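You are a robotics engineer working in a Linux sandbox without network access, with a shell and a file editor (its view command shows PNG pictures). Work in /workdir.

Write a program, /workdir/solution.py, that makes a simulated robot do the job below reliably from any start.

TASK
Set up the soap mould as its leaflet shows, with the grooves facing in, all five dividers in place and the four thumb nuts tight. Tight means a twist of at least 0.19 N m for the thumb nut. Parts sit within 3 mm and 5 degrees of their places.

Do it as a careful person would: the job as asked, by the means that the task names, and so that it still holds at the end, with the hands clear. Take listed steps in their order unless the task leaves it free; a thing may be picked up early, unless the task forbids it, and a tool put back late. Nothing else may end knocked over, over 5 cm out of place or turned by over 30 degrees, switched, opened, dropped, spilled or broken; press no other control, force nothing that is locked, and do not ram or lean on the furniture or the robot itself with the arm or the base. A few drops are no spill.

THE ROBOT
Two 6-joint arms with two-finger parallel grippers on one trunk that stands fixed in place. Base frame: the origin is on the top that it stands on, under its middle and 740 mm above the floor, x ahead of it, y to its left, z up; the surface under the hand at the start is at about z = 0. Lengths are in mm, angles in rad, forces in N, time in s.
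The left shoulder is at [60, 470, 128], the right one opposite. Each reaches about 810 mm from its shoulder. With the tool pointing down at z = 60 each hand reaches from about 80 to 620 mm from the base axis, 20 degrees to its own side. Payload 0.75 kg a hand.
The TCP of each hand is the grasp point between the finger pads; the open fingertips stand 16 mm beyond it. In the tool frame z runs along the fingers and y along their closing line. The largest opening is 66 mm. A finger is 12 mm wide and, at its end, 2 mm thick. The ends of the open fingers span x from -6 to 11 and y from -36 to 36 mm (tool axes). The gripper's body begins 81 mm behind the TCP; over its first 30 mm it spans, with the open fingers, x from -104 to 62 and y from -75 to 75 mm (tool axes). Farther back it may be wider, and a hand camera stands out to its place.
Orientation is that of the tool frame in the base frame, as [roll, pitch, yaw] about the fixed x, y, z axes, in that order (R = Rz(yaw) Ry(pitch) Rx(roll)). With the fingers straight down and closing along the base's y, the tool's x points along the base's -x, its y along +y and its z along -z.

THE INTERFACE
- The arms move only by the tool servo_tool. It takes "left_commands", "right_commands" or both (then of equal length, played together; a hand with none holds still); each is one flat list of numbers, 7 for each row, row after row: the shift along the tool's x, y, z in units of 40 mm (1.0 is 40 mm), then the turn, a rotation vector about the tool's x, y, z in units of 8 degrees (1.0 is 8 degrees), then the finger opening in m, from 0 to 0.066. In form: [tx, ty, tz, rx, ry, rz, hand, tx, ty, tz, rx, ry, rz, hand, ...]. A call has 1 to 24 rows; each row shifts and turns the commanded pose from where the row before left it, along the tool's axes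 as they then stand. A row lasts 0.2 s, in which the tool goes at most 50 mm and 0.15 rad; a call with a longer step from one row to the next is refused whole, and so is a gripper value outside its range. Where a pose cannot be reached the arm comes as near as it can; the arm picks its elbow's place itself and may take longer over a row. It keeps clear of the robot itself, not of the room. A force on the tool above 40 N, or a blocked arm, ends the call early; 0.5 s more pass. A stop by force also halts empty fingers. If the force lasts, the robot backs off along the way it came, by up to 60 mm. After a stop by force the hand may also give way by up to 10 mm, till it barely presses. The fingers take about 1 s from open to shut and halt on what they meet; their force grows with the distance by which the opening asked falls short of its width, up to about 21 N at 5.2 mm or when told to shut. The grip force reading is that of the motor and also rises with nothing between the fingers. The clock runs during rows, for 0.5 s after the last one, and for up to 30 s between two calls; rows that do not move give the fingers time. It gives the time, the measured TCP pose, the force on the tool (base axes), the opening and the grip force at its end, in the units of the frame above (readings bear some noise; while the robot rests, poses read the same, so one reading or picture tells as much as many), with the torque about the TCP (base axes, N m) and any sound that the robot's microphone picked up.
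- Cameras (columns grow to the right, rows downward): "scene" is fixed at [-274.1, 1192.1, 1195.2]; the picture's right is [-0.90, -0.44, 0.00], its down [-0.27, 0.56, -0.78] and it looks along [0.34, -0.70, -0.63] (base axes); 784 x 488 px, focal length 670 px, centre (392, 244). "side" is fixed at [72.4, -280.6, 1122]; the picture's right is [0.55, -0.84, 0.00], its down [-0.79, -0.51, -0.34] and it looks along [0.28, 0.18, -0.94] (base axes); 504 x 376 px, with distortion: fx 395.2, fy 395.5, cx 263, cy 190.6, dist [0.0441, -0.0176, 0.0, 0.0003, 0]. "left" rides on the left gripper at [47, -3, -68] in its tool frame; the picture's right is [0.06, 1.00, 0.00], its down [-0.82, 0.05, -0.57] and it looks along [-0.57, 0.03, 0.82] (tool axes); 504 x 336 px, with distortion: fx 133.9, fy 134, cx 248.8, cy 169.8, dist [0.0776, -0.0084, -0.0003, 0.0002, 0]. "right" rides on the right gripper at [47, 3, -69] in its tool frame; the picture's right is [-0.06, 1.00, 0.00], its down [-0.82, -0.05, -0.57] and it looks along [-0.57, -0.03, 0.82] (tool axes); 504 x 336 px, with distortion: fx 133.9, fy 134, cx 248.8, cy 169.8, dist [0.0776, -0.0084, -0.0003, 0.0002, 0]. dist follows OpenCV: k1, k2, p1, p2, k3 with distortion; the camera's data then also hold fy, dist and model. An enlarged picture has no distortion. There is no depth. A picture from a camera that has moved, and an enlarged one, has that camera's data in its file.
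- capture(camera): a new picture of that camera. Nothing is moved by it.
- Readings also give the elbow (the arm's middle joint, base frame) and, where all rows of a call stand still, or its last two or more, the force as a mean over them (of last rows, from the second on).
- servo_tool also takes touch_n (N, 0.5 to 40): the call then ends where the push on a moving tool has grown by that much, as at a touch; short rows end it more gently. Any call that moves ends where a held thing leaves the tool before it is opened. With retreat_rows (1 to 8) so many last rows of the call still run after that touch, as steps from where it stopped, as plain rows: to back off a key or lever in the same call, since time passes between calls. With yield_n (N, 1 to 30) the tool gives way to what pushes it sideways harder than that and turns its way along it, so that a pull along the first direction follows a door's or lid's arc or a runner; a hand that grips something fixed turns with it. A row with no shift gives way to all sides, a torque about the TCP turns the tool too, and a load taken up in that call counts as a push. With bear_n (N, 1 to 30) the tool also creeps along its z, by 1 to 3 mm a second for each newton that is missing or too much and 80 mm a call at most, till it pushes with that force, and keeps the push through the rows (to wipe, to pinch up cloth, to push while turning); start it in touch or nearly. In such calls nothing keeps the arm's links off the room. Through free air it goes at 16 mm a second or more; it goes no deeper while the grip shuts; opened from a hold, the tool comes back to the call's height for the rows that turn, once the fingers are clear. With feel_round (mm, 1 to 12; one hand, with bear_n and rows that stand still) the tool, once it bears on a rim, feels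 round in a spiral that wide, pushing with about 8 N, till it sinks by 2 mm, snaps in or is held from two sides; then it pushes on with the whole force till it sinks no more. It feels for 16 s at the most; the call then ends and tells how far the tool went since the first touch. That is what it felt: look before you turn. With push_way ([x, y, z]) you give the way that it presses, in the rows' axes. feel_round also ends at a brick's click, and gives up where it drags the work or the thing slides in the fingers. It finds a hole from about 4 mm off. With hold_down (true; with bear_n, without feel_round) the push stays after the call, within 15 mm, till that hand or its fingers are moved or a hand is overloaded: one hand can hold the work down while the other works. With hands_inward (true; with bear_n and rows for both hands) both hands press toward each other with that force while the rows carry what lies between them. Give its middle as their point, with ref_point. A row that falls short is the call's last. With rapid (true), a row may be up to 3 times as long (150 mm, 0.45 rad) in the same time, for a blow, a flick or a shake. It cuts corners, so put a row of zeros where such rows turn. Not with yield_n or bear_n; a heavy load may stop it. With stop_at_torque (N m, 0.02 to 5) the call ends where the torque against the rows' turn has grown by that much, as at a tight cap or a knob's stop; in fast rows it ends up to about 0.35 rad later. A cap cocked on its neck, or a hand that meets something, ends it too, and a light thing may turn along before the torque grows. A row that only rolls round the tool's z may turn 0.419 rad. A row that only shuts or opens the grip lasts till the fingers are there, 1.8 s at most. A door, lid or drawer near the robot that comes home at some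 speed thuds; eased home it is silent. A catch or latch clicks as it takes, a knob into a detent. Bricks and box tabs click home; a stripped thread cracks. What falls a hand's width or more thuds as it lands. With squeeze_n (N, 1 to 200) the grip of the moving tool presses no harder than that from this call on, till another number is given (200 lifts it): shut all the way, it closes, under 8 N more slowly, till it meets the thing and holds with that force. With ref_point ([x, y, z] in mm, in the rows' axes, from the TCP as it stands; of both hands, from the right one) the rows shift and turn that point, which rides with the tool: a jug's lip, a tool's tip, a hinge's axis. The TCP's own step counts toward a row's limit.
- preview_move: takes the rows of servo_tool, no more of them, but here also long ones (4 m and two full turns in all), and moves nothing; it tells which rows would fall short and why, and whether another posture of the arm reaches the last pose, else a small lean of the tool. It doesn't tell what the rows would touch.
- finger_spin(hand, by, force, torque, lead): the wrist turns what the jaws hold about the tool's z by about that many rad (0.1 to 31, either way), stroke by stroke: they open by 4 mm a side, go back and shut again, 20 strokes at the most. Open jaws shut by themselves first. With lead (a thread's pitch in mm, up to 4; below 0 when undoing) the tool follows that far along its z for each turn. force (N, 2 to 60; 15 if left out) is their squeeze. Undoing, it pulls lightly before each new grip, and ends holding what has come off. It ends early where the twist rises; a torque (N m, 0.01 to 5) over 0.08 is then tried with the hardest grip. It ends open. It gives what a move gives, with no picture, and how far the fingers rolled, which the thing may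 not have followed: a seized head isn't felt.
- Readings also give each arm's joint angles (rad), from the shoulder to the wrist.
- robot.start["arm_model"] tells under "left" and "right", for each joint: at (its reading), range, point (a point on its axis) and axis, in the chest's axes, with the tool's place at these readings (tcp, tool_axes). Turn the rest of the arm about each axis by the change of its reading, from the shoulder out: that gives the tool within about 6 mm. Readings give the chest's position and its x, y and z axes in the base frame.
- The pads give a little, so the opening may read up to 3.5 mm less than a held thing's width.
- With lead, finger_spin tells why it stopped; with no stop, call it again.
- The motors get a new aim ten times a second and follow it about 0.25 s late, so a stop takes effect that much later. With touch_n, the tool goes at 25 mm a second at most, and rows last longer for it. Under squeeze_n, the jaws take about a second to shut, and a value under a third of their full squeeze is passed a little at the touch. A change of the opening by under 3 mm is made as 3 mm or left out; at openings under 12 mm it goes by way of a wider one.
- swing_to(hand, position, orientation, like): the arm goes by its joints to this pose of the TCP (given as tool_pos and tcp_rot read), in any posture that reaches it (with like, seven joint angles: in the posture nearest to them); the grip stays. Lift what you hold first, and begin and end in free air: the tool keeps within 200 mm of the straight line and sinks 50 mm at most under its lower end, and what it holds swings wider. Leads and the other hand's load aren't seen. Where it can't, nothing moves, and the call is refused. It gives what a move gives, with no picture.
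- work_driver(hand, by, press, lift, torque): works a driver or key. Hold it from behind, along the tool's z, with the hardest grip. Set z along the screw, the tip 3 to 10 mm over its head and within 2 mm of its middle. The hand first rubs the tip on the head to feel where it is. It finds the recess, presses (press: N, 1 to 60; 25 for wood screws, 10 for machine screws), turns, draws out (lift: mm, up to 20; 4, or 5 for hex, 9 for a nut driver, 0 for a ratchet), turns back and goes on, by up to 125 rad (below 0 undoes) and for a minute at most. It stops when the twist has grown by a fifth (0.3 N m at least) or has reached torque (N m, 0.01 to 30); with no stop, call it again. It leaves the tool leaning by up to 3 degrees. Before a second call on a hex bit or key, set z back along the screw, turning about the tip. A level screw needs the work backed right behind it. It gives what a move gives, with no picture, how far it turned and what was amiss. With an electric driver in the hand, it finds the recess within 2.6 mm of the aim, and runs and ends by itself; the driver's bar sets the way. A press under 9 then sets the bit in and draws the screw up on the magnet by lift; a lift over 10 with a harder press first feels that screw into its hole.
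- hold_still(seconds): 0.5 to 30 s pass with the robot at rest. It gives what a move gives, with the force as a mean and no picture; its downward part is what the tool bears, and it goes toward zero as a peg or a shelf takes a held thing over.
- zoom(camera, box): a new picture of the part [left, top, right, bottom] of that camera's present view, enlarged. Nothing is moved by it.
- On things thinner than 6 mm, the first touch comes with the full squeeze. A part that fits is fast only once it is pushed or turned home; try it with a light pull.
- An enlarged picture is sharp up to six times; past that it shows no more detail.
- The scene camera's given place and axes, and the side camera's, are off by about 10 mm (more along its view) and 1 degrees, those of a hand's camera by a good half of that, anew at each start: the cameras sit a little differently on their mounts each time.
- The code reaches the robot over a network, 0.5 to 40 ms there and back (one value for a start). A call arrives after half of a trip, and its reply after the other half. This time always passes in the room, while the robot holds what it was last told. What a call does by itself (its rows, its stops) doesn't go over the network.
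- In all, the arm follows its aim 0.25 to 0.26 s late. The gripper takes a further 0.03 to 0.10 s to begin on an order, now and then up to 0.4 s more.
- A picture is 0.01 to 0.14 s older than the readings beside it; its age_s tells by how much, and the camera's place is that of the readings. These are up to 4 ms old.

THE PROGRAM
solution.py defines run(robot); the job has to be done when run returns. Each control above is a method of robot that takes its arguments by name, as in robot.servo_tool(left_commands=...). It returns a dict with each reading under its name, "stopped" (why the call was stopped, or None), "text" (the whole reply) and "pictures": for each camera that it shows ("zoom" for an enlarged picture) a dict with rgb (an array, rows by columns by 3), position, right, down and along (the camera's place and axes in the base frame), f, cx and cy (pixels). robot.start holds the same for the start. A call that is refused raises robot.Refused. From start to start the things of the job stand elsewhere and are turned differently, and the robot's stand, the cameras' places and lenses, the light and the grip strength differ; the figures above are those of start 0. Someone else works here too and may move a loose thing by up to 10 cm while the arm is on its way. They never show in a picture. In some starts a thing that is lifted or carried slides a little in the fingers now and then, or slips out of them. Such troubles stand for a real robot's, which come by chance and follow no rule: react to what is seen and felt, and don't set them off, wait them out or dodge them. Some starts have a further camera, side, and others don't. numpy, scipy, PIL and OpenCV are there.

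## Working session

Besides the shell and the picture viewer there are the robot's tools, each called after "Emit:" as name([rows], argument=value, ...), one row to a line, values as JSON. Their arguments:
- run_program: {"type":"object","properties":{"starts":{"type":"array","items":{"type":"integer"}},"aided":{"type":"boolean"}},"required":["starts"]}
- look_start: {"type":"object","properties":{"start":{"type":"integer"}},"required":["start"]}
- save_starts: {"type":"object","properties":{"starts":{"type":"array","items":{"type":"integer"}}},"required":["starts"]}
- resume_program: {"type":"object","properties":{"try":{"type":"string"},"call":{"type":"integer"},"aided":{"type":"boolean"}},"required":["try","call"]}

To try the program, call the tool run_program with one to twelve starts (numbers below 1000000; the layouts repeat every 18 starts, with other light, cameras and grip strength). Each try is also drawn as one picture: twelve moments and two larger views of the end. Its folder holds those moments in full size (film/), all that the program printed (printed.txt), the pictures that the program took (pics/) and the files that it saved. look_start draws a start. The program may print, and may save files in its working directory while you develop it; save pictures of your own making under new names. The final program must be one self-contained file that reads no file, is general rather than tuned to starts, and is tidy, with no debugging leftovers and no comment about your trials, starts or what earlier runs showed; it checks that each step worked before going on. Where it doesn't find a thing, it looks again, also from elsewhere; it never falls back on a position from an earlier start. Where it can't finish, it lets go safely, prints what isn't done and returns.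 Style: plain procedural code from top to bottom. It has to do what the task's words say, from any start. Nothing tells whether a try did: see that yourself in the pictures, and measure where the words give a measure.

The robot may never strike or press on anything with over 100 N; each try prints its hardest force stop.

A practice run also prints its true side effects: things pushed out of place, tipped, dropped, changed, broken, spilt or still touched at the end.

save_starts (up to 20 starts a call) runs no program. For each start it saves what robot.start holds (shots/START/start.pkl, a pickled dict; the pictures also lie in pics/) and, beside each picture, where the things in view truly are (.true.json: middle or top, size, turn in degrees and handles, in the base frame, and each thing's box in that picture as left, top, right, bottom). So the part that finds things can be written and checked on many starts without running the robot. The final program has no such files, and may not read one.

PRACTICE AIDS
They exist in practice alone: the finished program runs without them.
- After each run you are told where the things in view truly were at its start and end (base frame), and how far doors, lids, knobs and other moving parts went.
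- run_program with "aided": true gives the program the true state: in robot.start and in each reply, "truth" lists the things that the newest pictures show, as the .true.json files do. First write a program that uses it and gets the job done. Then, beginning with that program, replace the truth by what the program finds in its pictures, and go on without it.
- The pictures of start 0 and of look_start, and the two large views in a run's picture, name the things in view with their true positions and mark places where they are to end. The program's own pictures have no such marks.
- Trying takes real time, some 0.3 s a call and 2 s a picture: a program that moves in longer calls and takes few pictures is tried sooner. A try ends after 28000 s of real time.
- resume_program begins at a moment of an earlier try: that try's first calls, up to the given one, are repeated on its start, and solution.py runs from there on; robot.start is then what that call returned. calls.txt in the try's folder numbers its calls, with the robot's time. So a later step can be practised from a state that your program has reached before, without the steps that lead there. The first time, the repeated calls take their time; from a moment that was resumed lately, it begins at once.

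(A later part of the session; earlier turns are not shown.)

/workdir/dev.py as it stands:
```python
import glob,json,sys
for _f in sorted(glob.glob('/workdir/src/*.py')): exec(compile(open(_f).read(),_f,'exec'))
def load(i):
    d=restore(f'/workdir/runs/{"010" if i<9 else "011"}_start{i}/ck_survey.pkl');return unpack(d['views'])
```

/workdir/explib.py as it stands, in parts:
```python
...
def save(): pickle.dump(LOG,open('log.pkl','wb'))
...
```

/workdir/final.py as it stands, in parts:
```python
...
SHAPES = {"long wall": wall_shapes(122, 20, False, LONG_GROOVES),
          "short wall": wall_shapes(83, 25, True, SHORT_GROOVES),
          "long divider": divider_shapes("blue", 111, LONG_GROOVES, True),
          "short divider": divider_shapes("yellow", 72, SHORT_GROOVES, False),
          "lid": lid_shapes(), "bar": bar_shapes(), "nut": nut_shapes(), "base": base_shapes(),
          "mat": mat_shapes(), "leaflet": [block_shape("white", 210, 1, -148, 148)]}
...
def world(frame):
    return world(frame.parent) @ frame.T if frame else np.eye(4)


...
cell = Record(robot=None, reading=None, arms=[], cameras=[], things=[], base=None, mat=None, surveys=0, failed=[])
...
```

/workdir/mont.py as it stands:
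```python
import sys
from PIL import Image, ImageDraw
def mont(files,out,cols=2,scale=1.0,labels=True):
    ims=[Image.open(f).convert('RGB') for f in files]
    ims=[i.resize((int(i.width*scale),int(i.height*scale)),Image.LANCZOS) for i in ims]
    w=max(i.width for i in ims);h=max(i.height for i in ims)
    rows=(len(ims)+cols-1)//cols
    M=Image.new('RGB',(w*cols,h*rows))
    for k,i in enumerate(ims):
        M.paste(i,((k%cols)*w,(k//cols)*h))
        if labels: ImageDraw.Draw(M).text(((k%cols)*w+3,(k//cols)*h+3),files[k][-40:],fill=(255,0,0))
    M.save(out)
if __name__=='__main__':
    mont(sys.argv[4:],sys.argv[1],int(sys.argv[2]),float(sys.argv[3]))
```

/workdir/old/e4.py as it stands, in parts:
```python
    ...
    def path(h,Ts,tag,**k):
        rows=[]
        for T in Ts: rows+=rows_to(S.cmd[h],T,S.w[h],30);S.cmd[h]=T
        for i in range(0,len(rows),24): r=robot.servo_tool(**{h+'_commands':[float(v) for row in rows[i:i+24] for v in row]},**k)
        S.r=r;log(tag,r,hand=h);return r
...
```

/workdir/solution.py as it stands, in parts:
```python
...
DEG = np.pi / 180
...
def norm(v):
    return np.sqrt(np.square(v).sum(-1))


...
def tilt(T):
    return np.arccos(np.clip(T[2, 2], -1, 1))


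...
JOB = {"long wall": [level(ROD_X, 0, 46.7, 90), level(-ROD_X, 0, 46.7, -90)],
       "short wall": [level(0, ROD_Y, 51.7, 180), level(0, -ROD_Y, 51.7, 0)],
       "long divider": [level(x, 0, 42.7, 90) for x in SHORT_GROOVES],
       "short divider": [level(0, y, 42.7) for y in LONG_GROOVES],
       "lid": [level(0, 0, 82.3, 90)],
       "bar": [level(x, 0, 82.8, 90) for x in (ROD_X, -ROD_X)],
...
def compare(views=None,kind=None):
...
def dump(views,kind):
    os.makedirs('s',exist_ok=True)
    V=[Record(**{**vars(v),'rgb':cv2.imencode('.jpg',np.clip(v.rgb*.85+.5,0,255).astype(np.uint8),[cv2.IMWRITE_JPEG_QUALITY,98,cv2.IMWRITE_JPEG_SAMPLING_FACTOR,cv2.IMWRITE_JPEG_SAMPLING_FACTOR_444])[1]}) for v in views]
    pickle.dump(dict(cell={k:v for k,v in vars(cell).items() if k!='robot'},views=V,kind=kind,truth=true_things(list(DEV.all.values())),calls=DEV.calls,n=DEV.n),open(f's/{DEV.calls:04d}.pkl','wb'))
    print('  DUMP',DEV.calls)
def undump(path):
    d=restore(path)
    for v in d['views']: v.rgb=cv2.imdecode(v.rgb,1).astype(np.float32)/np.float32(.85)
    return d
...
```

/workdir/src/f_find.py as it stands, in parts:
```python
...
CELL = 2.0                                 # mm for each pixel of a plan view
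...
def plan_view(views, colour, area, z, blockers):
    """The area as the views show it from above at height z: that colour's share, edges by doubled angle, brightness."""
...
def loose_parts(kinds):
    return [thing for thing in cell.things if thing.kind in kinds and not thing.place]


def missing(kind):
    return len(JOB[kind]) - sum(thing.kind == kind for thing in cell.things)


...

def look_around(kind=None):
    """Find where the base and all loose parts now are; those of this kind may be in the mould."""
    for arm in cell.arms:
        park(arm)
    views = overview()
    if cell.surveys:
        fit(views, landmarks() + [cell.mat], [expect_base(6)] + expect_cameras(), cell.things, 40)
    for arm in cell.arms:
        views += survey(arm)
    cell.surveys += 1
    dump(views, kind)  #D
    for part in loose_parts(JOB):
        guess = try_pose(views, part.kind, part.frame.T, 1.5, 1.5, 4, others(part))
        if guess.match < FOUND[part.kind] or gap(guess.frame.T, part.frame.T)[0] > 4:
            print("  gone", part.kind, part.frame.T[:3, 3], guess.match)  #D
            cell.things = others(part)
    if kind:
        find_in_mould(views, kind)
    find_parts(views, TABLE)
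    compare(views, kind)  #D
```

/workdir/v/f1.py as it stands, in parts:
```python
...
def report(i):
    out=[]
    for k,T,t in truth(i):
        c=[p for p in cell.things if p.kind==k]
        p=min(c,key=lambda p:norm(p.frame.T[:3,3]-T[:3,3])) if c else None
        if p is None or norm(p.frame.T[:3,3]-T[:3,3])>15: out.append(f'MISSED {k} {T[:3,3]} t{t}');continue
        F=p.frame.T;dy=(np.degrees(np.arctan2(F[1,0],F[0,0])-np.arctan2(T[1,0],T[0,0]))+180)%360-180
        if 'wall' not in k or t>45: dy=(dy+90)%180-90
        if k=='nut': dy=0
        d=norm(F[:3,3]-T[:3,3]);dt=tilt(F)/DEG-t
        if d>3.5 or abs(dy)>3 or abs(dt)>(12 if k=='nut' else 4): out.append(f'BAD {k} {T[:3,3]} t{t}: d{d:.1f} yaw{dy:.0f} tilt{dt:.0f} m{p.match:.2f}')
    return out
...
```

View /tmp/m.jpg

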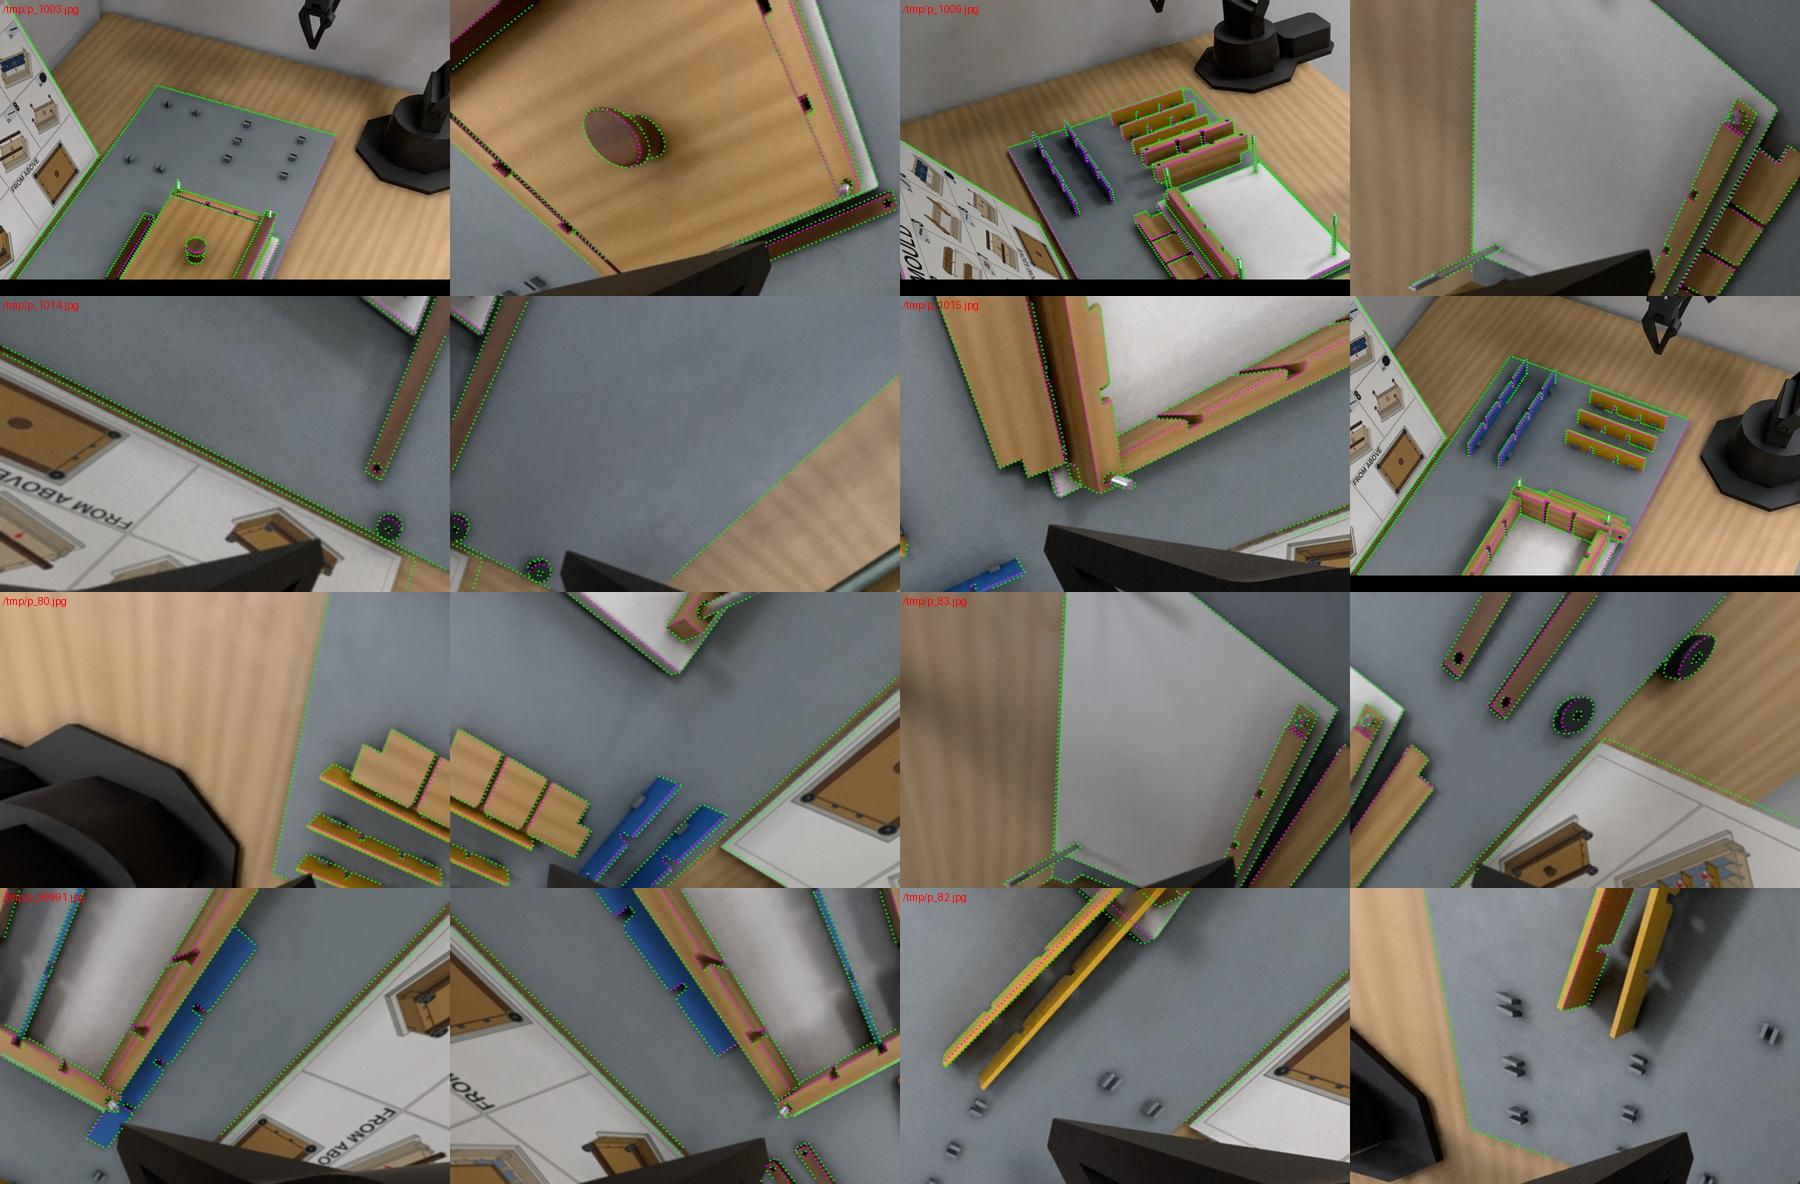

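```bash
cd /workdir && for d in runs/034_start*; do echo "=== $d"; grep -E "DROP|RESULT|ORACLE|STOPPED|CHANGED" $d/log.txt | awk '{k=$0; gsub(/[0-9]+\.[0-9]{4,}/,"",k); if(k!=p) print; p=k}' | cut -c1-175 | sed 's/\.0//g; s/  */ /g' | head -42; done
```

```text
=== runs/034_start1003
 DROP long wall [152. -48. 125.]
 RESULT long wall ok 0 [([152, -48, 30], 95, 0), ([205, 0, 30], 90, 0)]
 DROP long wall [-21. -15. 148.]
 RESULT long wall ok 0 [([76, 1, 47], 90, 0), ([-55, -4, 35], -168, 90)]
 DROP short wall [ -2. -146. 147.]
 RESULT short wall ok 0 [([18, -158, 45], 65, 51), ([26, -248, 36], 7, 10)]
 CHANGED 1544605703264331 0.2095178519181526 truth [ 15. -154. 32.] y72 t93 est-truth [-0.1 -0.8 -0.1] y71.7 t92.6
 DROP short wall [-13. -3. 137.]
 RESULT short wall ok 0 [([-3, -2, 52], -92, 0), ([1, 114, 52], 180, 0)]
 DROP long divider [ 14. -33. 127.]
 RESULT long divider ok 0 [([13, -28, 72], -90, 15), ([205, -300, 26], -90, 0)]
 DROP long divider [ 23. 1. 130.]
 RESULT long divider ok 0 [([23, 0, 43], -90, 0), ([-23, 0, 43], 90, 0)]
 DROP short divider [ 19. -180. 130.]
 RESULT short divider missing 1 [([19, -173, 63], -87, 33), ([-3, -342, 26], 0, 0), ([-3, -394, 26], 0, 0)]
 DROP short divider [ 59. -119. 126.]
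 RESULT short divider ok 0 [([-10, -198, 21], -82, 91), ([1, -54, 43], 0, 1), ([54, -142, 61], -72, 91)]
 DROP short divider [ -3. -1. 112.]
 RESULT short divider ok 0 [([-1, 0, 65], -1, 14), ([0, -54, 43], 0, 0), ([-1, 54, 43], 0, 0)]
 DROP lid [ 22. 46. 151.]
 RESULT lid ok 0 [([15, 40, 104], 89, 13)]
 DROP lid [ 3. 12. 138.]
 RESULT lid missing 1 [([2, 9, 100], 88, 10)]
 RESULT lid missing 2 [([2, 9, 100], 88, 10)]
 ORACLE lid (array([ 2., 9., 100.]), 88, 10) 0.37
 DROP lid [ -0. 6. 147.]
 RESULT lid ok 0 [([2, 4, 91], 90, 4)]
 DROP bar [ 0. 51. 127.]
 RESULT bar ok 0 [([112, 295, 16], -90, 0), ([0, 51, 83], 130, 0)]
 DROP bar [ 86. 22. 126.]
 RESULT bar ok 0 [([115, 22, 16], -89, 180), ([-76, 1, 83], 90, 0)]
=== runs/034_start1009
 DROP long wall [146. -3. 138.]
 RESULT long wall bad 1 [([117, -3, 18], -90, 90), ([205, 0, 30], 90, 0)]
 CHANGED 3.8060532989303795 3.140415657377387 truth [117. -3. 18.] y-90 t90 est-truth [-8. 29. 15.6] y89.5 t9
 RESULT long wall ok 0 [([117, -3, 18], -90, 90), ([205, 0, 30], 90, 0)]
 RESULT long wall ok 0 [([117, -3, 18], -90, 90), ([76, 1, 47], 90, 0)]
=== runs/034_start1014
 DROP long wall [ 60. 21. 149.]
 RESULT long wall ok 0 [([59, 21, 47], -90, 0), ([205, 0, 30], 90, 0)]
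 DROP long wall [134. 11. 149.]
 RESULT long wall ok 0 [([-75, -1, 47], -90, 0), ([134, 11, 30], 90, 0)]
 DROP short wall [ -1. -119. 144.]
 RESULT short wall ok 0 [([14, -156, 79], 34, 9), ([-10, -228, 35], 0, 0)]
 DROP short wall [ 2. 1. 78.]
 RESULT short wall ok 0 [([1, -113, 52], 0, 0), ([2, 1, 52], -90, 0)]
 DROP long divider [ 79. -108. 130.]
 RESULT long divider ok 0 [([122, -109, 17], -85, 90), ([205, -300, 26], -90, 0)]
 DROP long divider [ 1. 14. 128.]
 RESULT long divider ok 0 [([23, 6, 55], -87, 89), ([-24, 0, 43], -90, 0)]
 DROP short divider [ 1. -53. 125.]
 RESULT short divider ok 0 [([-3, -290, 26], 0, 0), ([1, -54, 43], 0, 0), ([-3, -394, 26], 0, 0)]
 DROP short divider [ 56. -121. 128.]
 RESULT short divider bad 1 [([-3, -290, 26], 0, 0), ([1, -54, 43], 0, 0), ([53, -121, 93], 0, 0)]
 CHANGED 0.3093715009843807 3.1252532086204305 truth [ 52. -120. 93.] y0 t0 est-truth [ 0. -14.6 -10.2] y179.6 t104.5
 RESULT short divider ok 0 [([1, 2, 43], 0, 1), ([0, -53, 43], 0, 0), ([55, -131, 43], -4, 0)]
 DROP short divider [ 28. -4. 153.]
 RESULT short divider missing 1 [([1, 2, 43], 0, 0), ([0, -53, 43], 0, 0), ([10, -19, 65], 158, 91)]
 RESULT short divider ok 0 [([1, 2, 43], 0, 0), ([0, -53, 43], 0, 0), ([10, -19, 65], 158, 91)]
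 STOPPED stopped in row 5 (left hand): the held thing left the tool; the commanded pose is now the measured one [1.7, -2.6, 1.6] [-93.93 290.88 86.18]
 RESULT lid ok 0 [([-96, 291, 32], 59, 0)]
 DROP lid [ -4. 74. 164.]
 RESULT lid bad 1 [([-1, 71, 109], 80, 13)]
 RESULT lid ok 0 [([-1, 71, 109], 80, 13)]
 DROP lid [ 1. -0. 137.]
 RESULT lid ok 0 [([2, 0, 83], 90, 0)]
 DROP lid [ -5. -1. 138.]
 RESULT lid missing 1 [([-8, 6, 93], -157, 0)]
 RESULT lid missing 2 [([-8, 6, 93], -157, 0)]
 ORACLE lid (array([-8., 6., 93.]), -157, 0) 0.34
 DROP bar [ 84. 141. 127.]
 RESULT bar ok 0 [([112, 295, 16], -90, 0), ([74, 147, 16], 180, 0)]
 RESULT bar ok 0 [([-75, 1, 83], 90, 0), ([74, 147, 16], 180, 0)]
=== runs/034_start1015
 DROP long wall [ 83. 20. 152.]
 RESULT long wall ok 0 [([49, 25, 47], -91, 0), ([223, 12, 30], 88, 0)]
 DROP long wall [147. 21. 152.]
 RESULT long wall ok 0 [([-75, 1, 47], -90, 0), ([146, 22, 30], 90, 0)]
 DROP short wall [ -0. -163. 144.]
 RESULT short wall bad 1 [([-10, -178, 35], -178, 0), ([-22, -144, 32], 2, 50)]
 CHANGED 13.43842541765764 0.12358183647836488 truth [ -22. -144. 32.] y2 t50 est-truth [ 7.9 -11. 49.1] y-178.3 t88.9
 CHANGED 247297143415774 3.141056809372644 truth [ -22. -144. 32.] y2 t50 est-truth [ 6.9 -12.2 50.4] y1.8 t89.5
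 RESULT short wall bad 2 [([-10, -178, 35], -178, 0), ([-22, -144, 32], 2, 50)]
 ORACLE short wall (array([ -22., -144., 32.]), 2, 50) 0.44
 RESULT short wall ok 0 [([1, -113, 52], 0, 0), ([-22, -148, 29], 0, 62)]
=== runs/034_start80
 DROP long wall [-30. -16. 152.]
 RESULT long wall ok 0 [([-29, -13, 47], -91, 0), ([183, -10, 30], 89, 0)]
 STOPPED stopped in row 7 (left hand): the held thing left the tool; the commanded pose is now the measured one [-0.1, 1.3, 0.2] [-309 -0.69 96.87]
 RESULT long wall ok 0 [([-30, -9, 47], -91, 0), ([183, -10, 30], 89, 0)]
 STOPPED stopped in row 7 (left hand): the held thing left the tool; the commanded pose is now the measured one [-0.7, 2.1, -0.7] [-32.34 27 98.57]
 RESULT long wall ok 0 [([-33, -6, 47], -90, 0), ([183, -10, 30], 89, 0)]
 DROP long wall [181. -12. 130.]
 RESULT long wall ok 0 [([-75, -1, 47], -90, 0), ([181, -11, 30], 89, 0)]
 DROP short wall [ -7. -167. 144.]
 RESULT short wall ok 0 [([-28, -196, 18], 169, 90), ([31, -263, 23], 0, 77)]
 RESULT short wall ok 0 [([0, 115, 52], -180, 0), ([31, -263, 23], 0, 77)]
=== runs/034_start81
 DROP long wall [ 60. 23. 152.]
 RESULT long wall ok 0 [([60, 23, 47], -90, 0), ([205, 0, 30], 90, 0)]
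 DROP long wall [ 98. 29. 159.]
 RESULT long wall bad 1 [([74, 0, 47], 90, 0), ([116, 35, 73], 143, 25)]
 RESULT long wall bad 2 [([74, 0, 47], 90, 0), ([116, 35, 73], 143, 25)]
 ORACLE long wall (array([116., 35., 73.]), 143, 25) 0.45
 DROP short wall [ 2. -115. 141.]
 RESULT short wall ok 0 [([-10, -178, 35], -180, 0), ([-1, -114, 68], 0, 3)]
 DROP short wall [ 27. 28. 162.]
 RESULT short wall missing 1 [([22, 29, 75], 180, 22), ([0, -114, 52], 0, 0)]
 RESULT short wall bad 2 [([22, 29, 75], 180, 22), ([0, -114, 52], 0, 0)]
 ORACLE short wall (array([22., 29., 75.]), 180, 22) 0.48
 DROP long divider [ 74. -105. 139.]
 RESULT long divider ok 0 [([47, -156, 62], -90, 90), ([205, -300, 26], -90, 0)]
 DROP long divider [ 1. 20. 152.]
 RESULT long divider missing 1 [([-12, 23, 74], -115, 89), ([-25, 0, 43], -90, 0)]
 RESULT long divider missing 2 [([-12, 23, 74], -115, 89), ([-25, 0, 43], -90, 0)]
 ORACLE long divider (array([-12., 23., 74.]), -115, 89) 0.12
 RESULT long divider ok 0 [([-12, 23, 74], -115, 89), ([-25, 0, 43], -90, 0)]
 DROP short divider [ 21. -157. 132.]
 RESULT short divider ok 0 [([21, -156, 26], -1, 0), ([-3, -342, 26], 0, 0), ([-3, -394, 26], 0, 0)]
 DROP short divider [ 23. -286. 126.]
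 RESULT short divider ok 0 [([21, -156, 26], -1, 0), ([9, -284, 36], 0, 0), ([-1, -55, 43], 0, 0)]
 DROP short divider [ 29. -89. 135.]
 RESULT short divider bad 1 [([3, -90, 78], -1, 5), ([1, 1, 43], 0, 0), ([0, -54, 43], 0, 0)]
 RESULT short divider ok 0 [([3, -90, 78], -1, 5), ([1, 1, 43], 0, 0), ([0, -54, 43], 0, 0)]
 DROP lid [-72. 262. 141.]
 RESULT lid ok 0 [([-70, 260, 36], 144, 4)]
 DROP lid [ 1. -2. 133.]
 RESULT lid ok 0 [([1, 0, 83], 90, 0)]
 DROP bar [ 2. 70. 124.]
 RESULT bar ok 0 [([3, 77, 94], -91, 14), ([162, 295, 16], -90, 0)]
 RESULT bar bad 1 [([3, 77, 94], -91, 14), ([-75, -1, 83], -90, 0)]
 RESULT bar ok 0 [([3, 77, 94], -91, 14), ([-75, -1, 83], -90, 0)]
 DROP bar [ 51. 34. 138.]
 RESULT bar bad 1 [([50, 34, 83], -89, 0), ([-75, -1, 83], -90, 0)]
 CHANGED 1033410024771202 0.2227099071821455 truth [50. 34. 83.] y-89 t0 est-truth [-0.2 -1.1 -0. ] y90.6 t0.6
=== runs/034_start82
 STOPPED stopped in row 5 (right hand): the held thing left the tool; the commanded pose is now the measured one [-13.2, -12.2, -5.9] [145.7 -22.33 156.78]
 DROP long wall [146. -2. 135.]
 RESULT long wall ok 0 [([147, -8, 30], -90, 0), ([205, 0, 30], 90, 0)]
 DROP long wall [ 95. 5. 148.]
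 RESULT long wall ok 0 [([-75, 0, 47], -90, 0), ([93, 4, 47], 90, 0)]
 DROP short wall [ -5. -161. 145.]
 RESULT short wall ok 0 [([-8, -154, 58], 112, 5), ([-10, -228, 35], 0, 0)]
 DROP short wall [ 1. 1. 79.]
 RESULT short wall ok 0 [([0, -113, 52], 0, 0), ([1, 1, 52], -90, 0)]
 DROP long divider [ 107. -110. 141.]
 RESULT long divider ok 0 [([147, -300, 26], -90, 0), ([106, -110, 26], -90, 0)]
 DROP long divider [ 24. -0. 123.]
 RESULT long divider ok 0 [([-23, -2, 43], -90, 0), ([23, 1, 43], -90, 0)]
 DROP short divider [ 19. -204. 140.]
 RESULT short divider ok 0 [([22, -198, 35], 71, 7), ([-3, -342, 26], 0, 0), ([-3, -394, 26], 0, 0)]
 DROP short divider [ 49. -204. 141.]
 RESULT short divider ok 0 [([22, -198, 35], 70, 7), ([50, -197, 35], 79, 7), ([0, -54, 43], 0, 0)]
 CHANGED 29.50833260932995 004687959494990125 truth [ 22. -198. 35.] y70 t7 est-truth [ -9.7 -27. -4.7] y70.5 t6.9
 CHANGED 31.336910720136732 007776293629016756 truth [ 22. -198. 35.] y70 t7 est-truth [-19.7 -56.5 -8. ] y70.5 t7
 CHANGED 38.48345501364926 016003193264743948 truth [ 22. -198. 35.] y70 t7 est-truth [ -6.6 -20.8 -2.1] y70.6 t7.3
 CHANGED 39.906104195742294 009669210573048502 truth [ 50. -197. 35.] y79 t7 est-truth [ -8. -39.1 -2.5] y78.6 t7.3
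 CHANGED 39.54533423563396 016142335778247696 truth [ 50. -197. 35.] y79 t7 est-truth [ 0.2 -0.7 1.6] y78.6 t7.1
 CHANGED 406508067901763 01663455493263445 truth [ 50. -197. 35.] y79 t7 est-truth [ -8. -39.6 -3.1] y78.6 t7.3
 CHANGED 39.99979540302348 015549388358395956 truth [ 50. -197. 35.] y79 t7 est-truth [ 0.2 -0.7 1.6] y78.6 t7.2
 CHANGED 39.90233483823886 007985277768584919 truth [ 50. -197. 35.] y79 t7 est-truth [ -7.9 -39.4 -4. ] y78.6 t7.1
 CHANGED 39.59326240016787 009731749959621835 truth [ 50. -197. 35.] y79 t7 est-truth [ 0.3 -1. 1.2] y78.6 t7.2
 CHANGED 39.755787858034246 003505491280673926 truth [ 50. -197. 35.] y79 t7 est-truth [ -7.9 -39.6 -4. ] y78.6 t7.1
 CHANGED 39.861544641177396 0038158180368757324 truth [ 50. -197. 35.] y79 t7 est-truth [ 0.3 -0.9 1.2] y78.6 t7.1
 CHANGED 39.72216381555548 009973746130641566 truth [ 50. -197. 35.] y79 t7 est-truth [ -7.9 -39.4 -4. ] y78.6 t7.1
 CHANGED 39.62986044714039 010110609987222463 truth [ 50. -197. 35.] y79 t7 est-truth [ 0.3 -1. 1.2] y78.6 t7.2
 CHANGED 39.81476423395509 0116747229145308 truth [ 50. -197. 35.] y79 t7 est-truth [ -7.9 -39.6 -4.1] y78.6 t7.2
 CHANGED 39.81220961540017 010172947212243025 truth [ 50. -197. 35.] y79 t7 est-truth [ 0.3 -1. 1.1] y78.6 t7.1
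 CHANGED 39.579865788855514 010214771537672663 truth [ 50. -197. 35.] y79 t7 est-truth [ -8. -39.4 -4. ] y78.6 t7.1
 CHANGED 39.54983607289853 010351266657526902 truth [ 50. -197. 35.] y79 t7 est-truth [ 0.4 -1. 1.1] y78.6 t7.2
 CHANGED 39.800363955152434 004868310085251892 truth [ 50. -197. 35.] y79 t7 est-truth [ -7.8 -39.7 -4.1] y78.6 t7.1
 CHANGED 39.89121131140697 0065687506186953865 truth [ 50. -197. 35.] y79 t7 est-truth [ 0.3 -1. 1.2] y78.6 t7.2
 CHANGED 39.77059249784393 008054945704040004 truth [ 50. -197. 35.] y79 t7 est-truth [ -7.9 -39.5 -4. ] y78.5 t7.1
 CHANGED 39.72394796367035 006040948202198911 truth [ 50. -197. 35.] y79 t7 est-truth [ 0.3 -1. 1.2] y78.6 t7.1
 CHANGED 39.80602416386532 007682906869436579 truth [ 50. -197. 35.] y79 t7 est-truth [ -7.9 -39.6 -4. ] y78.6 t7.1
 CHANGED 39.77723765452106 00915056250318071 truth [ 50. -197. 35.] y79 t7 est-truth [ 0.3 -1. 1.2] y78.6 t7.2
 CHANGED 39.957630003457005 011610802175390168 truth [ 50. -197. 35.] y79 t7 est-truth [ -7.8 -39.8 -4.3] y78.6 t7.2
 CHANGED 39.94558085929721 012211477645917778 truth [ 50. -197. 35.] y79 t7 est-truth [ 0.4 -1.1 1.1] y78.6 t7.2
=== runs/034_start83
 DROP long wall [ 83. -18. 152.]
 RESULT long wall ok 0 [([127, -6, 18], -93, 90), ([205, 0, 30], 90, 0)]
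 RESULT long wall ok 0 [([127, -6, 18], -93, 90), ([76, -1, 47], 90, 0)]
=== runs/034_start99991
 DROP long wall [ 58. 21. 151.]
 RESULT long wall ok 0 [([54, 20, 47], -89, 0), ([205, 0, 30], 90, 0)]
 DROP long wall [207. 1. 143.]
 RESULT long wall ok 0 [([-76, 1, 47], -90, 0), ([207, 2, 30], 91, 0)]
 DROP short wall [ -13. -231. 147.]
 RESULT short wall ok 0 [([-10, -178, 35], 180, 0), ([-12, -230, 35], 0, 0)]
 DROP short wall [ 7. -112. 147.]
 RESULT short wall ok 0 [([7, -112, 102], 148, 0), ([-1, -113, 52], 0, 0)]
 DROP long divider [-24. 1. 122.]
 RESULT long divider ok 0 [([-24, 1, 43], -90, 0), ([205, -300, 26], -90, 0)]
 DROP long divider [ 95. -67. 142.]
 RESULT long divider ok 0 [([-24, 1, 43], -90, 0), ([117, -64, 12], -90, 90)]
```

```bash
cd /workdir && grep -l "slipped" runs/0[1-3]*/log.txt runs/03[01]*/printed.txt 2>/dev/null | while read f; do case $f in *034*) continue;; esac; echo "$f: $(grep slipped $f | tr '\n' ' ')"; done
```

```text
runs/033_start1014/log.txt: A lid slipped out of the fingers. 
runs/033_start56780/log.txt: A long wall slipped out of the fingers. 
runs/030_start55/printed.txt: A lid slipped out of the fingers. 
runs/030_start59/printed.txt: A long wall slipped out of the fingers. 
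runs/031_start68/printed.txt: A bar slipped out of the fingers. 
```

```bash
cd /workdir && cp old/final_030.py solution.py && cp -r src old/src_034 && python - <<'EOF'
import re
s=open('src/f_find.py').read()
old=s[s.index("    dump(views, kind)  #D\n"):s.index("    compare(views, kind)  #D")]
body=old.split("\n",1)[1]
s=s.replace(old,"    dump(views, kind)  #D\n    take_stock(views, kind)\n")
s=s.replace("def look_around(kind=None):",'def take_stock(views, kind):\n    """Drop the loose parts that these views do not bear out, and find the missing ones."""\n'+body+"\n\ndef look_around(kind=None):")
open('src/f_find.py','w').write(s)
EOF
tail -32 src/f_find.py
cat > v/b1.py <<'EOF'
# offline finder benchmark on survey dumps: python v/b1.py part nparts | python v/b1.py start/dump ...
import sys,glob,io,contextlib
exec(open('dev.py').read())
cv2.setNumThreads(1)
def cases():
    out=[]
    for log in sorted(glob.glob('runs/03[4-9]_start*/log.txt')):
        new=False
        for l in open(log):
            if 'DROP' in l or 'left the tool' in l or 'PUSH' in l: new=True
            if 'DUMP' in l and new:
                new=False;out.append(os.path.dirname(log)+'/s/%04d.pkl'%int(l.split()[1]))
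    return out
def judge(d):
    kind=d['kind'];res=[]
    for p in loose_parts([kind]):
        F=p.frame.T;es=[e for e in d['truth'] if e[0]==kind]
        e=min(es,key=lambda e:norm(e[1]-F[:3,3]));t=tilt(F)/DEG
        dt=abs(t-e[3]) if kind!='bar' else min(abs(t-e[3]),abs(180-t-e[3]))
        res.append((norm(e[1]-F[:3,3])<5 and dt<8,f"{F[:3,3].round()} t{t:.0f} m{p.match:.2f} | {e[1]} y{e[2]} t{e[3]}"))
    bad=[r[1] for r in res if not r[0]]
    return ('BAD '+'; '.join(bad) if bad else 'MISSING '+str([(e[1],e[2],e[3]) for e in d['truth'] if e[0]==kind]) if missing(kind) else 'ok '+' '.join(f"{p.match:.2f}" for p in loose_parts([kind])))
if __name__=='__main__':
    a=sys.argv[1:];verbose=not a[0].isdigit()
    C=cases()[int(a[0])::int(a[1])] if not verbose else [glob.glob('runs/*_start'+x.replace('/','/s/')+'.pkl')[-1] for x in a]
    for f in C:
        d=undump(f);t=time.time();buf=io.StringIO()
        with contextlib.redirect_stdout(sys.stdout if verbose and os.environ.get('V') else buf): take_stock(d['views'],d['kind'])
        print(f.split('start')[1].replace('/s/','/')[:-4],d['kind'],f'{time.time()-t:.0f}s',judge(d),[k for k in JOB if missing(k) and k!=d['kind']] or '',flush=True)
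EOF
export OMP_NUM_THREADS=1 OPENBLAS_NUM_THREADS=1; (python v/b1.py 0 2 > /tmp/b0.txt 2>&1 &  python v/b1.py 1 2 > /tmp/b1.txt 2>&1; wait); cat /tmp/b0.txt /tmp/b1.txt | sort | cut -c1-190
```

```text
                    first = part.match  #D
                    part = best_turn(views, part)
                    print("  find", part.kind, lying, propped, part.frame.T[:3, 3].round(), round(first, 2), round(part.match, 2), part.shown)  #D
                    if part.match > FOUND[part.kind] and stands_free(part):
                        cell.things.append(part)


def take_stock(views, kind):
    """Drop the loose parts that these views do not bear out, and find the missing ones."""
    for part in loose_parts(JOB):
        guess = try_pose(views, part.kind, part.frame.T, 1.5, 1.5, 4, others(part))
        if guess.match < FOUND[part.kind] or gap(guess.frame.T, part.frame.T)[0] > 4:
            print("  gone", part.kind, part.frame.T[:3, 3], guess.match)  #D
            cell.things = others(part)
    if kind:
        find_in_mould(views, kind)
    find_parts(views, TABLE)


def look_around(kind=None):
    """Find where the base and all loose parts now are; those of this kind may be in the mould."""
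    for arm in cell.arms:
        park(arm)
    views = overview()
    if cell.surveys:
        fit(views, landmarks() + [cell.mat], [expect_base(6)] + expect_cameras(), cell.things, 40)
    for arm in cell.arms:
        views += survey(arm)
    cell.surveys += 1
    dump(views, kind)  #D
    take_stock(views, kind)
    compare(views, kind)  #D
1003/0158 long wall 6s ok 0.51 0.40 
1003/0293 long wall 10s ok 0.46 
1003/0435 short wall 15s BAD [  18. -158.   46.] t85 m0.25 | [  18. -158.   45.] y65.0 t51 
1003/0656 short wall 6s ok 0.44 
1003/0786 long divider 6s ok 0.43 0.47 
1003/0905 long divider 4s ok 0.29 
1003/0977 short divider 16s MISSING [(array([  19., -173.,   63.]), -87.0, 33), (array([  -3., -342.,   26.]), 0.0, 0), (array([  -3., -394.,   26.]), 0.0, 0)] 
1003/1103 short divider 11s ok 0.61 0.49 
1003/1291 short divider 2s ok 0.48 
1003/1425 lid 9s ok 0.51 
1003/1497 lid 8s MISSING [(array([  2.,   9., 100.]), 88.0, 10)] 
1003/1617 lid 2s ok 0.44 
1003/1748 bar 12s BAD [-5. 54. 92.] t67 m0.22 | [ 0. 51. 83.] y130.0 t0 
1003/1871 bar 4s ok 0.43 
1009/0158 long wall 7s BAD [111.  25.  31.] t8 m0.20 | [117.  -3.  18.] y-90.0 t90 
1014/0158 long wall 6s ok 0.42 0.40 
1014/0284 long wall 6s ok 0.32 
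1014/0413 short wall 19s ok 0.51 0.47 
1014/0607 short wall 6s ok 0.39 
1014/0739 long divider 9s ok 0.43 0.49 
1014/0899 long divider 10s ok 0.41 
1014/1057 short divider 2s ok 0.48 0.44 0.42 
1014/1127 short divider 12s BAD [  52. -135.   83.] t76 m0.25 | [  53. -121.   93.] y0.0 t0 
1014/1335 short divider 15s MISSING [(array([ 1.,  2., 43.]), 0.0, 0), (array([  0., -53.,  43.]), 0.0, 0), (array([ 10., -19.,  65.]), 158.0, 91)] 
1014/1530 lid 5s ok 0.41 
1014/1602 lid 5s BAD [ 335. -326.   27.] t2 m0.23 | [ -1.  71. 109.] y80.0 t13 
1014/1729 lid 1s ok 0.41 
1014/1800 lid 8s MISSING [(array([-8.,  6., 93.]), -157.0, 0)] 
1014/1980 bar 4s ok 0.55 0.45 
1015/0160 long wall 7s ok 0.37 0.48 
1015/0278 long wall 6s ok 0.47 
1015/0394 short wall 14s BAD [ 276. -329.   21.] t98 m0.22 | [ -10. -178.   35.] y-178.0 t0 
80/0169 long wall 11s ok 0.45 0.52 
80/0236 long wall 8s ok 0.45 0.45 
80/0303 long wall 7s ok 0.45 0.44 
80/0452 long wall 6s ok 0.49 
80/0589 short wall 17s ok 0.56 0.48 
81/0173 long wall 6s ok 0.44 0.45 
81/0311 long wall 10s BAD [ 273. -331.   10.] t109 m0.19 | [74.  0. 47.] y90.0 t0 
81/0533 short wall 2s ok 0.55 0.44 
81/0676 short wall 16s MISSING [(array([22., 29., 75.]), 180.0, 22), (array([   0., -114.,   52.]), 0.0, 0)] 
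81/0868 long divider 14s ok 0.40 0.43 
81/1043 long divider 15s MISSING [(array([-12.,  23.,  74.]), -115.0, 89), (array([-25.,   0.,  43.]), -90.0, 0)] 
81/1321 short divider 5s ok 0.54 0.45 0.48 
81/1470 short divider 5s ok 0.48 0.49 
81/1626 short divider 13s BAD [  2. -77.  89.] t97 m0.23 | [  3. -90.  78.] y-1.0 t5 
81/1834 lid 5s ok 0.47 
81/1913 lid 1s ok 0.40 
81/1991 bar 14s BAD [ 3. 78. 93.] t78 m0.24 | [ 3. 77. 94.] y-91.0 t14 
81/2248 bar 15s ok 0.35 
82/0170 long wall 7s ok 0.49 0.49 
82/0298 long wall 6s ok 0.46 
82/0445 short wall 8s ok 0.54 0.49 
82/0589 short wall 6s ok 0.48 
82/0734 long divider 5s ok 0.40 0.49 
82/0862 long divider 1s ok 0.36 
82/0938 short divider 6s ok 0.51 0.48 0.55 
82/1078 short divider 5s ok 0.55 0.58 
83/0171 long wall 12s ok 0.46 0.61 
99991/0158 long wall 7s ok 0.50 0.47 
99991/0292 long wall 6s ok 0.29 
99991/0408 short wall 6s ok 0.54 0.54 
99991/0538 short wall 19s ok 0.40 
99991/0671 long divider 1s ok 0.45 0.28 
99991/0743 long divider 8s ok 0.45 
```

```bash
cd /workdir && cat > v/b2.py <<'EOF'
import sys,glob
exec(open('dev.py').read())
from scipy import ndimage
cv2.setNumThreads(1)
AREA=np.array([-200,280,-460,460])
for x in sys.argv[1:]:
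    f=glob.glob('runs/*_start'+x.replace('/','/s/')+'.pkl')[-1]
    d=undump(f);kind=d['kind'];views=d['views'];t=time.time()
    levels=np.arange(13,135,5)
    vol=np.array([plan_view(views,SHAPES[kind][-1].colour,AREA,z,cell.things)[...,0] for z in levels])
    print('==',x,kind,round(time.time()-t),[(e[1],e[2],e[3]) for e in d['truth'] if e[0]==kind and all(norm(world(q.frame)[:3,3]-e[1])>6 for q in cell.things if q.kind==kind)])
    np.save(f'/tmp/vol_{x.replace("/","_")}.npy',vol.astype(np.float16))
    cv2.imwrite(f'/tmp/vol_{x.replace("/","_")}.png',cv2.applyColorMap((np.vstack([vol.max(0).T[::-1,::-1]]+[cv2.resize(vol.max(2)[::-1,::-1],(460,62))])*255).astype(np.uint8),cv2.COLORMAP_JET))
    for th in (.6,.75):
        labels=ndimage.label(vol>th)[0];n=np.bincount(labels.ravel())[1:]
        for l in np.argsort(-n)[:4]+1:
            k,r,c=np.nonzero(labels==l);P=np.c_[AREA[0]+CELL*c,AREA[2]+CELL*r,levels[k]];m=P.mean(0)
            if len(P)<20: continue
            u,s,vt=np.linalg.svd(P-m,full_matrices=False)
            print('  ',th,len(P),m.round(),(s/np.sqrt(len(P))*3.46).round(),'yaw',round(np.degrees(np.arctan2(vt[0,1],vt[0,0]))),'pitch',round(np.degrees(np.arcsin(vt[0,2]))))
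EOF
export OMP_NUM_THREADS=1 OPENBLAS_NUM_THREADS=1; (python v/b2.py 1003/0435 1003/0977 1003/1497 1003/1748 1009/0158 1014/1127 1014/1335 > /tmp/b0.txt 2>&1 &  python v/b2.py 1014/1602 1014/1800 1015/0394 81/0311 81/0676 81/1043 81/1626 81/1991 > /tmp/b1.txt 2>&1; wait); cat /tmp/b0.txt /tmp/b1.txt | cut -c1-170; python mont.py /tmp/m.jpg 4 1 /tmp/vol_*.png
```

```text
== 1003/0435 short wall 27 [(array([  18., -158.,   45.]), 65.0, 51)]
   0.6 744916 [-7.  8. 76.] [1076.  573.  120.] yaw -89 pitch 0
   0.6 70317 [  27. -129.   76.] [357. 109.  77.] yaw 79 pitch 6
   0.6 14792 [-83.  37.  99.] [238.  74.  21.] yaw -89 pitch -4
   0.6 7257 [261. -78.  79.] [88. 61. 32.] yaw 115 pitch 44
   0.75 336053 [ -18. -234.   75.] [773. 381. 124.] yaw -44 pitch 1
   0.75 140527 [-33. 365.  74.] [227. 158. 107.] yaw 55 pitch 1
   0.75 68353 [247. 358.  79.] [243. 122.  76.] yaw -84 pitch -5
   0.75 57722 [  29. -116.   75.] [357. 103.  69.] yaw 78 pitch 8
== 1003/0977 short divider 34 [(array([  19., -173.,   63.]), -87.0, 33)]
   0.6 4402 [ -17. -369.   52.] [132.  72.  19.] yaw 174 pitch 5
   0.6 2142 [ -46. -284.  115.] [98. 52. 12.] yaw 178 pitch 1
   0.6 2001 [ -18. -335.   36.] [137.  48.  16.] yaw -7 pitch -9
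   0.6 1328 [  17. -163.   70.] [133.  30.   9.] yaw -87 pitch -32
   0.75 824 [   3. -343.   26.] [141.  31.   5.] yaw 0 pitch 0
   0.75 713 [  17. -162.   71.] [134.  28.   4.] yaw 93 pitch 31
   0.75 430 [  -1. -392.   40.] [142.  11.   5.] yaw 0 pitch 0
   0.75 356 [ -24. -279.  123.] [42. 20. 10.] yaw 139 pitch 38
== 1003/1497 lid 25 [(array([  2.,   9., 100.]), 88.0, 10)]
   0.6 32412 [124. 302.  70.] [215. 128.  93.] yaw -88 pitch -12
   0.6 19654 [-90. 362.  81.] [223. 141.  68.] yaw -101 pitch -3
   0.6 5098 [-171.  382.   74.] [188.  49.  16.] yaw -70 pitch 32
   0.6 2042 [-156.  333.   66.] [197.  65.   6.] yaw -65 pitch 39
   0.75 4732 [160. 304.  47.] [185.  81.  13.] yaw 90 pitch 4
   0.75 2921 [110. 287.  27.] [242.  24.  16.] yaw 89 pitch 0
   0.75 2782 [-169.  382.   76.] [210.  38.  14.] yaw -69 pitch 31
   0.75 2388 [ 68. 369. 106.] [90. 49. 12.] yaw 67 pitch -38
== 1003/1748 bar 30 [(array([ 0., 51., 83.]), 130.0, 0)]
   0.6 21121 [-163.  275.   68.] [125.  81.  52.] yaw 29 pitch 68
   0.6 10079 [ 83. 290.  61.] [275. 139.  14.] yaw -88 pitch -2
   0.6 6205 [-6. 59. 94.] [254.  46.  15.] yaw -49 pitch -1
   0.6 2772 [-179. -318.   71.] [202.  52.   6.] yaw 95 pitch 38
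   0.75 6704 [-156.  279.   71.] [120.  66.  37.] yaw 22 pitch 71
   0.75 4072 [-9. 62. 90.] [253.  32.  13.] yaw -50 pitch -2
   0.75 3255 [106. 311.  31.] [251.  36.  14.] yaw -88 pitch -3
   0.75 2391 [-179. -320.   70.] [199.  51.   5.] yaw 95 pitch 38
== 1009/0158 long wall 26 [(array([117.,  -3.,  18.]), -90.0, 90)]
   0.6 759648 [-21. -39.  75.] [983. 533. 117.] yaw -88 pitch 0
   0.6 33819 [104.  -4.  53.] [211. 120.  32.] yaw 86 pitch -6
   0.6 11836 [146.  31. 105.] [132.  55.  35.] yaw 90 pitch 11
   0.6 7569 [ 269. -114.   81.] [128.  98.  18.] yaw 90 pitch -22
   0.75 493786 [-60. -90.  72.] [934. 389. 116.] yaw -72 pitch 0
   0.75 36960 [247. 353.  58.] [256. 132. 105.] yaw 108 pitch -2
   0.75 16443 [117.   3.  31.] [224.  48.  32.] yaw -90 pitch -1
   0.75 8120 [146.  23. 105.] [113.  54.  33.] yaw 88 pitch 13
== 1014/1127 short divider 24 [(array([  53., -121.,   93.]), 0.0, 0)]
   0.6 10112 [-26.   1.  93.] [170.  84.  21.] yaw 150 pitch 21
   0.6 4348 [  42. -124.   79.] [150.  78.  12.] yaw 6 pitch 23
   0.6 576 [  -3. -283.   46.] [124.  15.  10.] yaw 0 pitch -1
   0.6 115 [-40. -43.  45.] [19. 13. 10.] yaw -11 pitch -27
   0.75 6221 [-50.  13. 102.] [112.  79.  22.] yaw -31 pitch -22
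   0.75 2652 [  49. -122.   91.] [142.  44.  11.] yaw 0 pitch 4
   0.75 687 [  12. -135.   38.] [61. 39.  7.] yaw 4 pitch 21
   0.75 213 [  -3. -286.   43.] [128.   7.   3.] yaw 180 pitch 0
== 1014/1335 short divider 29 [(array([ 10., -19.,  65.]), 158.0, 91)]
   0.6 11887 [  8. -15.  67.] [134.  69.  37.] yaw 162 pitch 6
   0.6 121 [ 20.   6. 101.] [35. 15.  5.] yaw -24 pitch -67
   0.6 23 [-103.   60.  133.] [21.  5.  3.] yaw 88 pitch 1
   0.75 8075 [  8. -17.  65.] [132.  57.  29.] yaw 160 pitch 0
   0.75 109 [51. -0. 51.] [30. 19.  5.] yaw 5 pitch 13
== 1014/1602 lid 26 [(array([ -1.,  71., 109.]), 80.0, 13)]
   0.6 35464 [-139.  119.   67.] [135. 110.  83.] yaw -40 pitch 44
   0.6 22337 [114. 307.  71.] [214. 125.  81.] yaw -76 pitch -6
   0.6 8841 [-115.  234.   67.] [164.  83.  37.] yaw -46 pitch 54
   0.6 5738 [-176.  408.   90.] [108.  78.  36.] yaw -91 pitch 25
   0.75 5523 [-121.  108.   64.] [130.  73.  34.] yaw 156 pitch -66
   0.75 4772 [114. 307.  86.] [188.  68.  14.] yaw -88 pitch -1
   0.75 3956 [ 1. 67. 83.] [97. 30. 28.] yaw 40 pitch -84
   0.75 3938 [158. 277.  56.] [216. 124.  13.] yaw 89 pitch -18
== 1014/1800 lid 28 [(array([-8.,  6., 93.]), -157.0, 0)]
   0.6 31745 [-114.  272.   57.] [425. 121.  48.] yaw 91 pitch -6
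   0.6 28831 [121. 294.  72.] [214. 122.  96.] yaw -84 pitch -15
   0.6 3450 [103. 438.  93.] [102.  41.  17.] yaw -177 pitch 52
   0.6 2895 [ 58. 441.  91.] [99. 35. 17.] yaw 173 pitch 53
   0.75 5197 [158. 304.  56.] [171. 108.  12.] yaw -90 pitch -11
   0.75 2200 [119. 296.  75.] [144.  40.  11.] yaw -90 pitch 4
   0.75 2079 [109. 269.  28.] [221.  23.  13.] yaw -90 pitch -2
   0.75 2042 [ 65. 369. 109.] [83. 48. 11.] yaw 67 pitch -39
== 1015/0394 short wall 25 [(array([ -22., -144.,   32.]), 2.0, 50)]
   0.6 761650 [-11.  55.  76.] [1073.  572.  121.] yaw -86 pitch 0
   0.6 54315 [-43. -92.  81.] [303. 129.  97.] yaw -69 pitch -10
   0.6 18316 [60. 12. 93.] [205.  83.  24.] yaw -89 pitch -2
   0.6 11649 [258. -74.  91.] [111.  63.  37.] yaw -64 pitch -48
   0.75 573828 [16. 59. 77.] [1120.  576.  119.] yaw -84 pitch 0
   0.75 45554 [ -38. -104.   78.] [254. 119.  96.] yaw -64 pitch -13
   0.75 17302 [60. 11. 93.] [203.  81.  23.] yaw -89 pitch -2
   0.75 10656 [259. -76.  90.] [108.  61.  36.] yaw -63 pitch -51
== 81/0311 long wall 38 [(array([116.,  35.,  73.]), 143.0, 25)]
   0.6 652781 [-11.  10.  72.] [1157.  525.  116.] yaw -84 pitch 0
   0.6 23098 [100.  28.  66.] [219. 100.  62.] yaw 136 pitch 21
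   0.6 6962 [261. -86.  59.] [83. 55. 35.] yaw -78 pitch -23
   0.6 2656 [139.  42. 112.] [153.  44.  24.] yaw 149 pitch 21
   0.75 164101 [  57. -359.   72.] [578. 341.  99.] yaw -13 pitch -4
   0.75 134128 [-117.  282.   62.] [365. 190.  90.] yaw -87 pitch -10
   0.75 60302 [135. 389.  69.] [500. 188. 111.] yaw 164 pitch 6
   0.75 16359 [104.  28.  66.] [213.  90.  55.] yaw -43 pitch -21
== 81/0676 short wall 33 [(array([22., 29., 75.]), 180.0, 22)]
   0.6 303026 [-18. 296.  67.] [607. 369. 104.] yaw 28 pitch 3
   0.6 229259 [  80. -382.   77.] [508. 209. 101.] yaw 10 pitch -3
   0.6 61004 [ 7. 13. 89.] [261. 180.  90.] yaw -74 pitch -9
   0.6 49046 [-140.   73.  103.] [251.  93.  53.] yaw 98 pitch 4
   0.75 124929 [  77. -396.   68.] [570. 198.  95.] yaw 9 pitch -3
   0.75 114718 [-107.  313.   69.] [260. 131.  95.] yaw -44 pitch -10
   0.75 40961 [253. 349.  60.] [230. 100.  82.] yaw -85 pitch 1
   0.75 27672 [14. 14. 85.] [197. 159.  77.] yaw 22 pitch 6
== 81/1043 long divider 30 [(array([-12.,  23.,  74.]), -115.0, 89)]
   0.6 16952 [-12.  18.  60.] [225.  71.  34.] yaw 64 pitch 0
   0.6 228 [-142.  104.  130.] [31. 19.  9.] yaw -105 pitch 5
   0.6 147 [-23.  80.  94.] [55. 15.  3.] yaw 89 pitch 17
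   0.6 90 [ 19. 111. 125.] [26. 15. 10.] yaw 2 pitch 26
   0.75 13884 [-12.  19.  57.] [223.  65.  31.] yaw 64 pitch 1
   0.75 50 [-23.  80.  64.] [40.  7.  3.] yaw 91 pitch -1
== 81/1626 short divider 27 [(array([  3., -90.,  78.]), -1.0, 5)]
   0.6 8820 [  3. -71.  93.] [138.  88.  23.] yaw -16 pitch -8
   0.6 3537 [  1. -21.  79.] [135.  66.  22.] yaw -33 pitch -29
   0.6 1222 [ 5. 25. 70.] [69. 32. 18.] yaw 73 pitch 45
   0.6 656 [-48.  15.  58.] [38. 24. 18.] yaw -48 pitch -49
   0.75 1276 [ 13. -92.  78.] [152.  33.   7.] yaw -1 pitch 4
   0.75 551 [-30. -28. 125.] [48. 24. 11.] yaw 22 pitch 20
   0.75 538 [-48.  15.  58.] [35. 22. 18.] yaw -47 pitch -47
   0.75 531 [-30.  -4.  91.] [55. 27. 12.] yaw -107 pitch -46
== 81/1991 bar 34 [(array([ 3., 77., 94.]), -91.0, 14)]
   0.6 8269 [  2.  77. 100.] [243.  52.  24.] yaw 88 pitch -12
   0.6 7332 [151. 310.  43.] [193.  74.  15.] yaw -88 pitch -4
   0.6 5620 [-181.  -17.   38.] [123.  57.  41.] yaw 88 pitch 4
   0.6 3771 [-107.  437.   73.] [117.  42.  29.] yaw 95 pitch -73
   0.75 4673 [ 3. 74. 96.] [245.  29.  16.] yaw 89 pitch -14
   0.75 3253 [158. 307.  30.] [202.  24.  15.] yaw -89 pitch 0
   0.75 1231 [-191. -341.   53.] [54. 43. 18.] yaw 71 pitch 55
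   0.75 890 [168. 417. 122.] [48. 30. 13.] yaw -95 pitch 5
```

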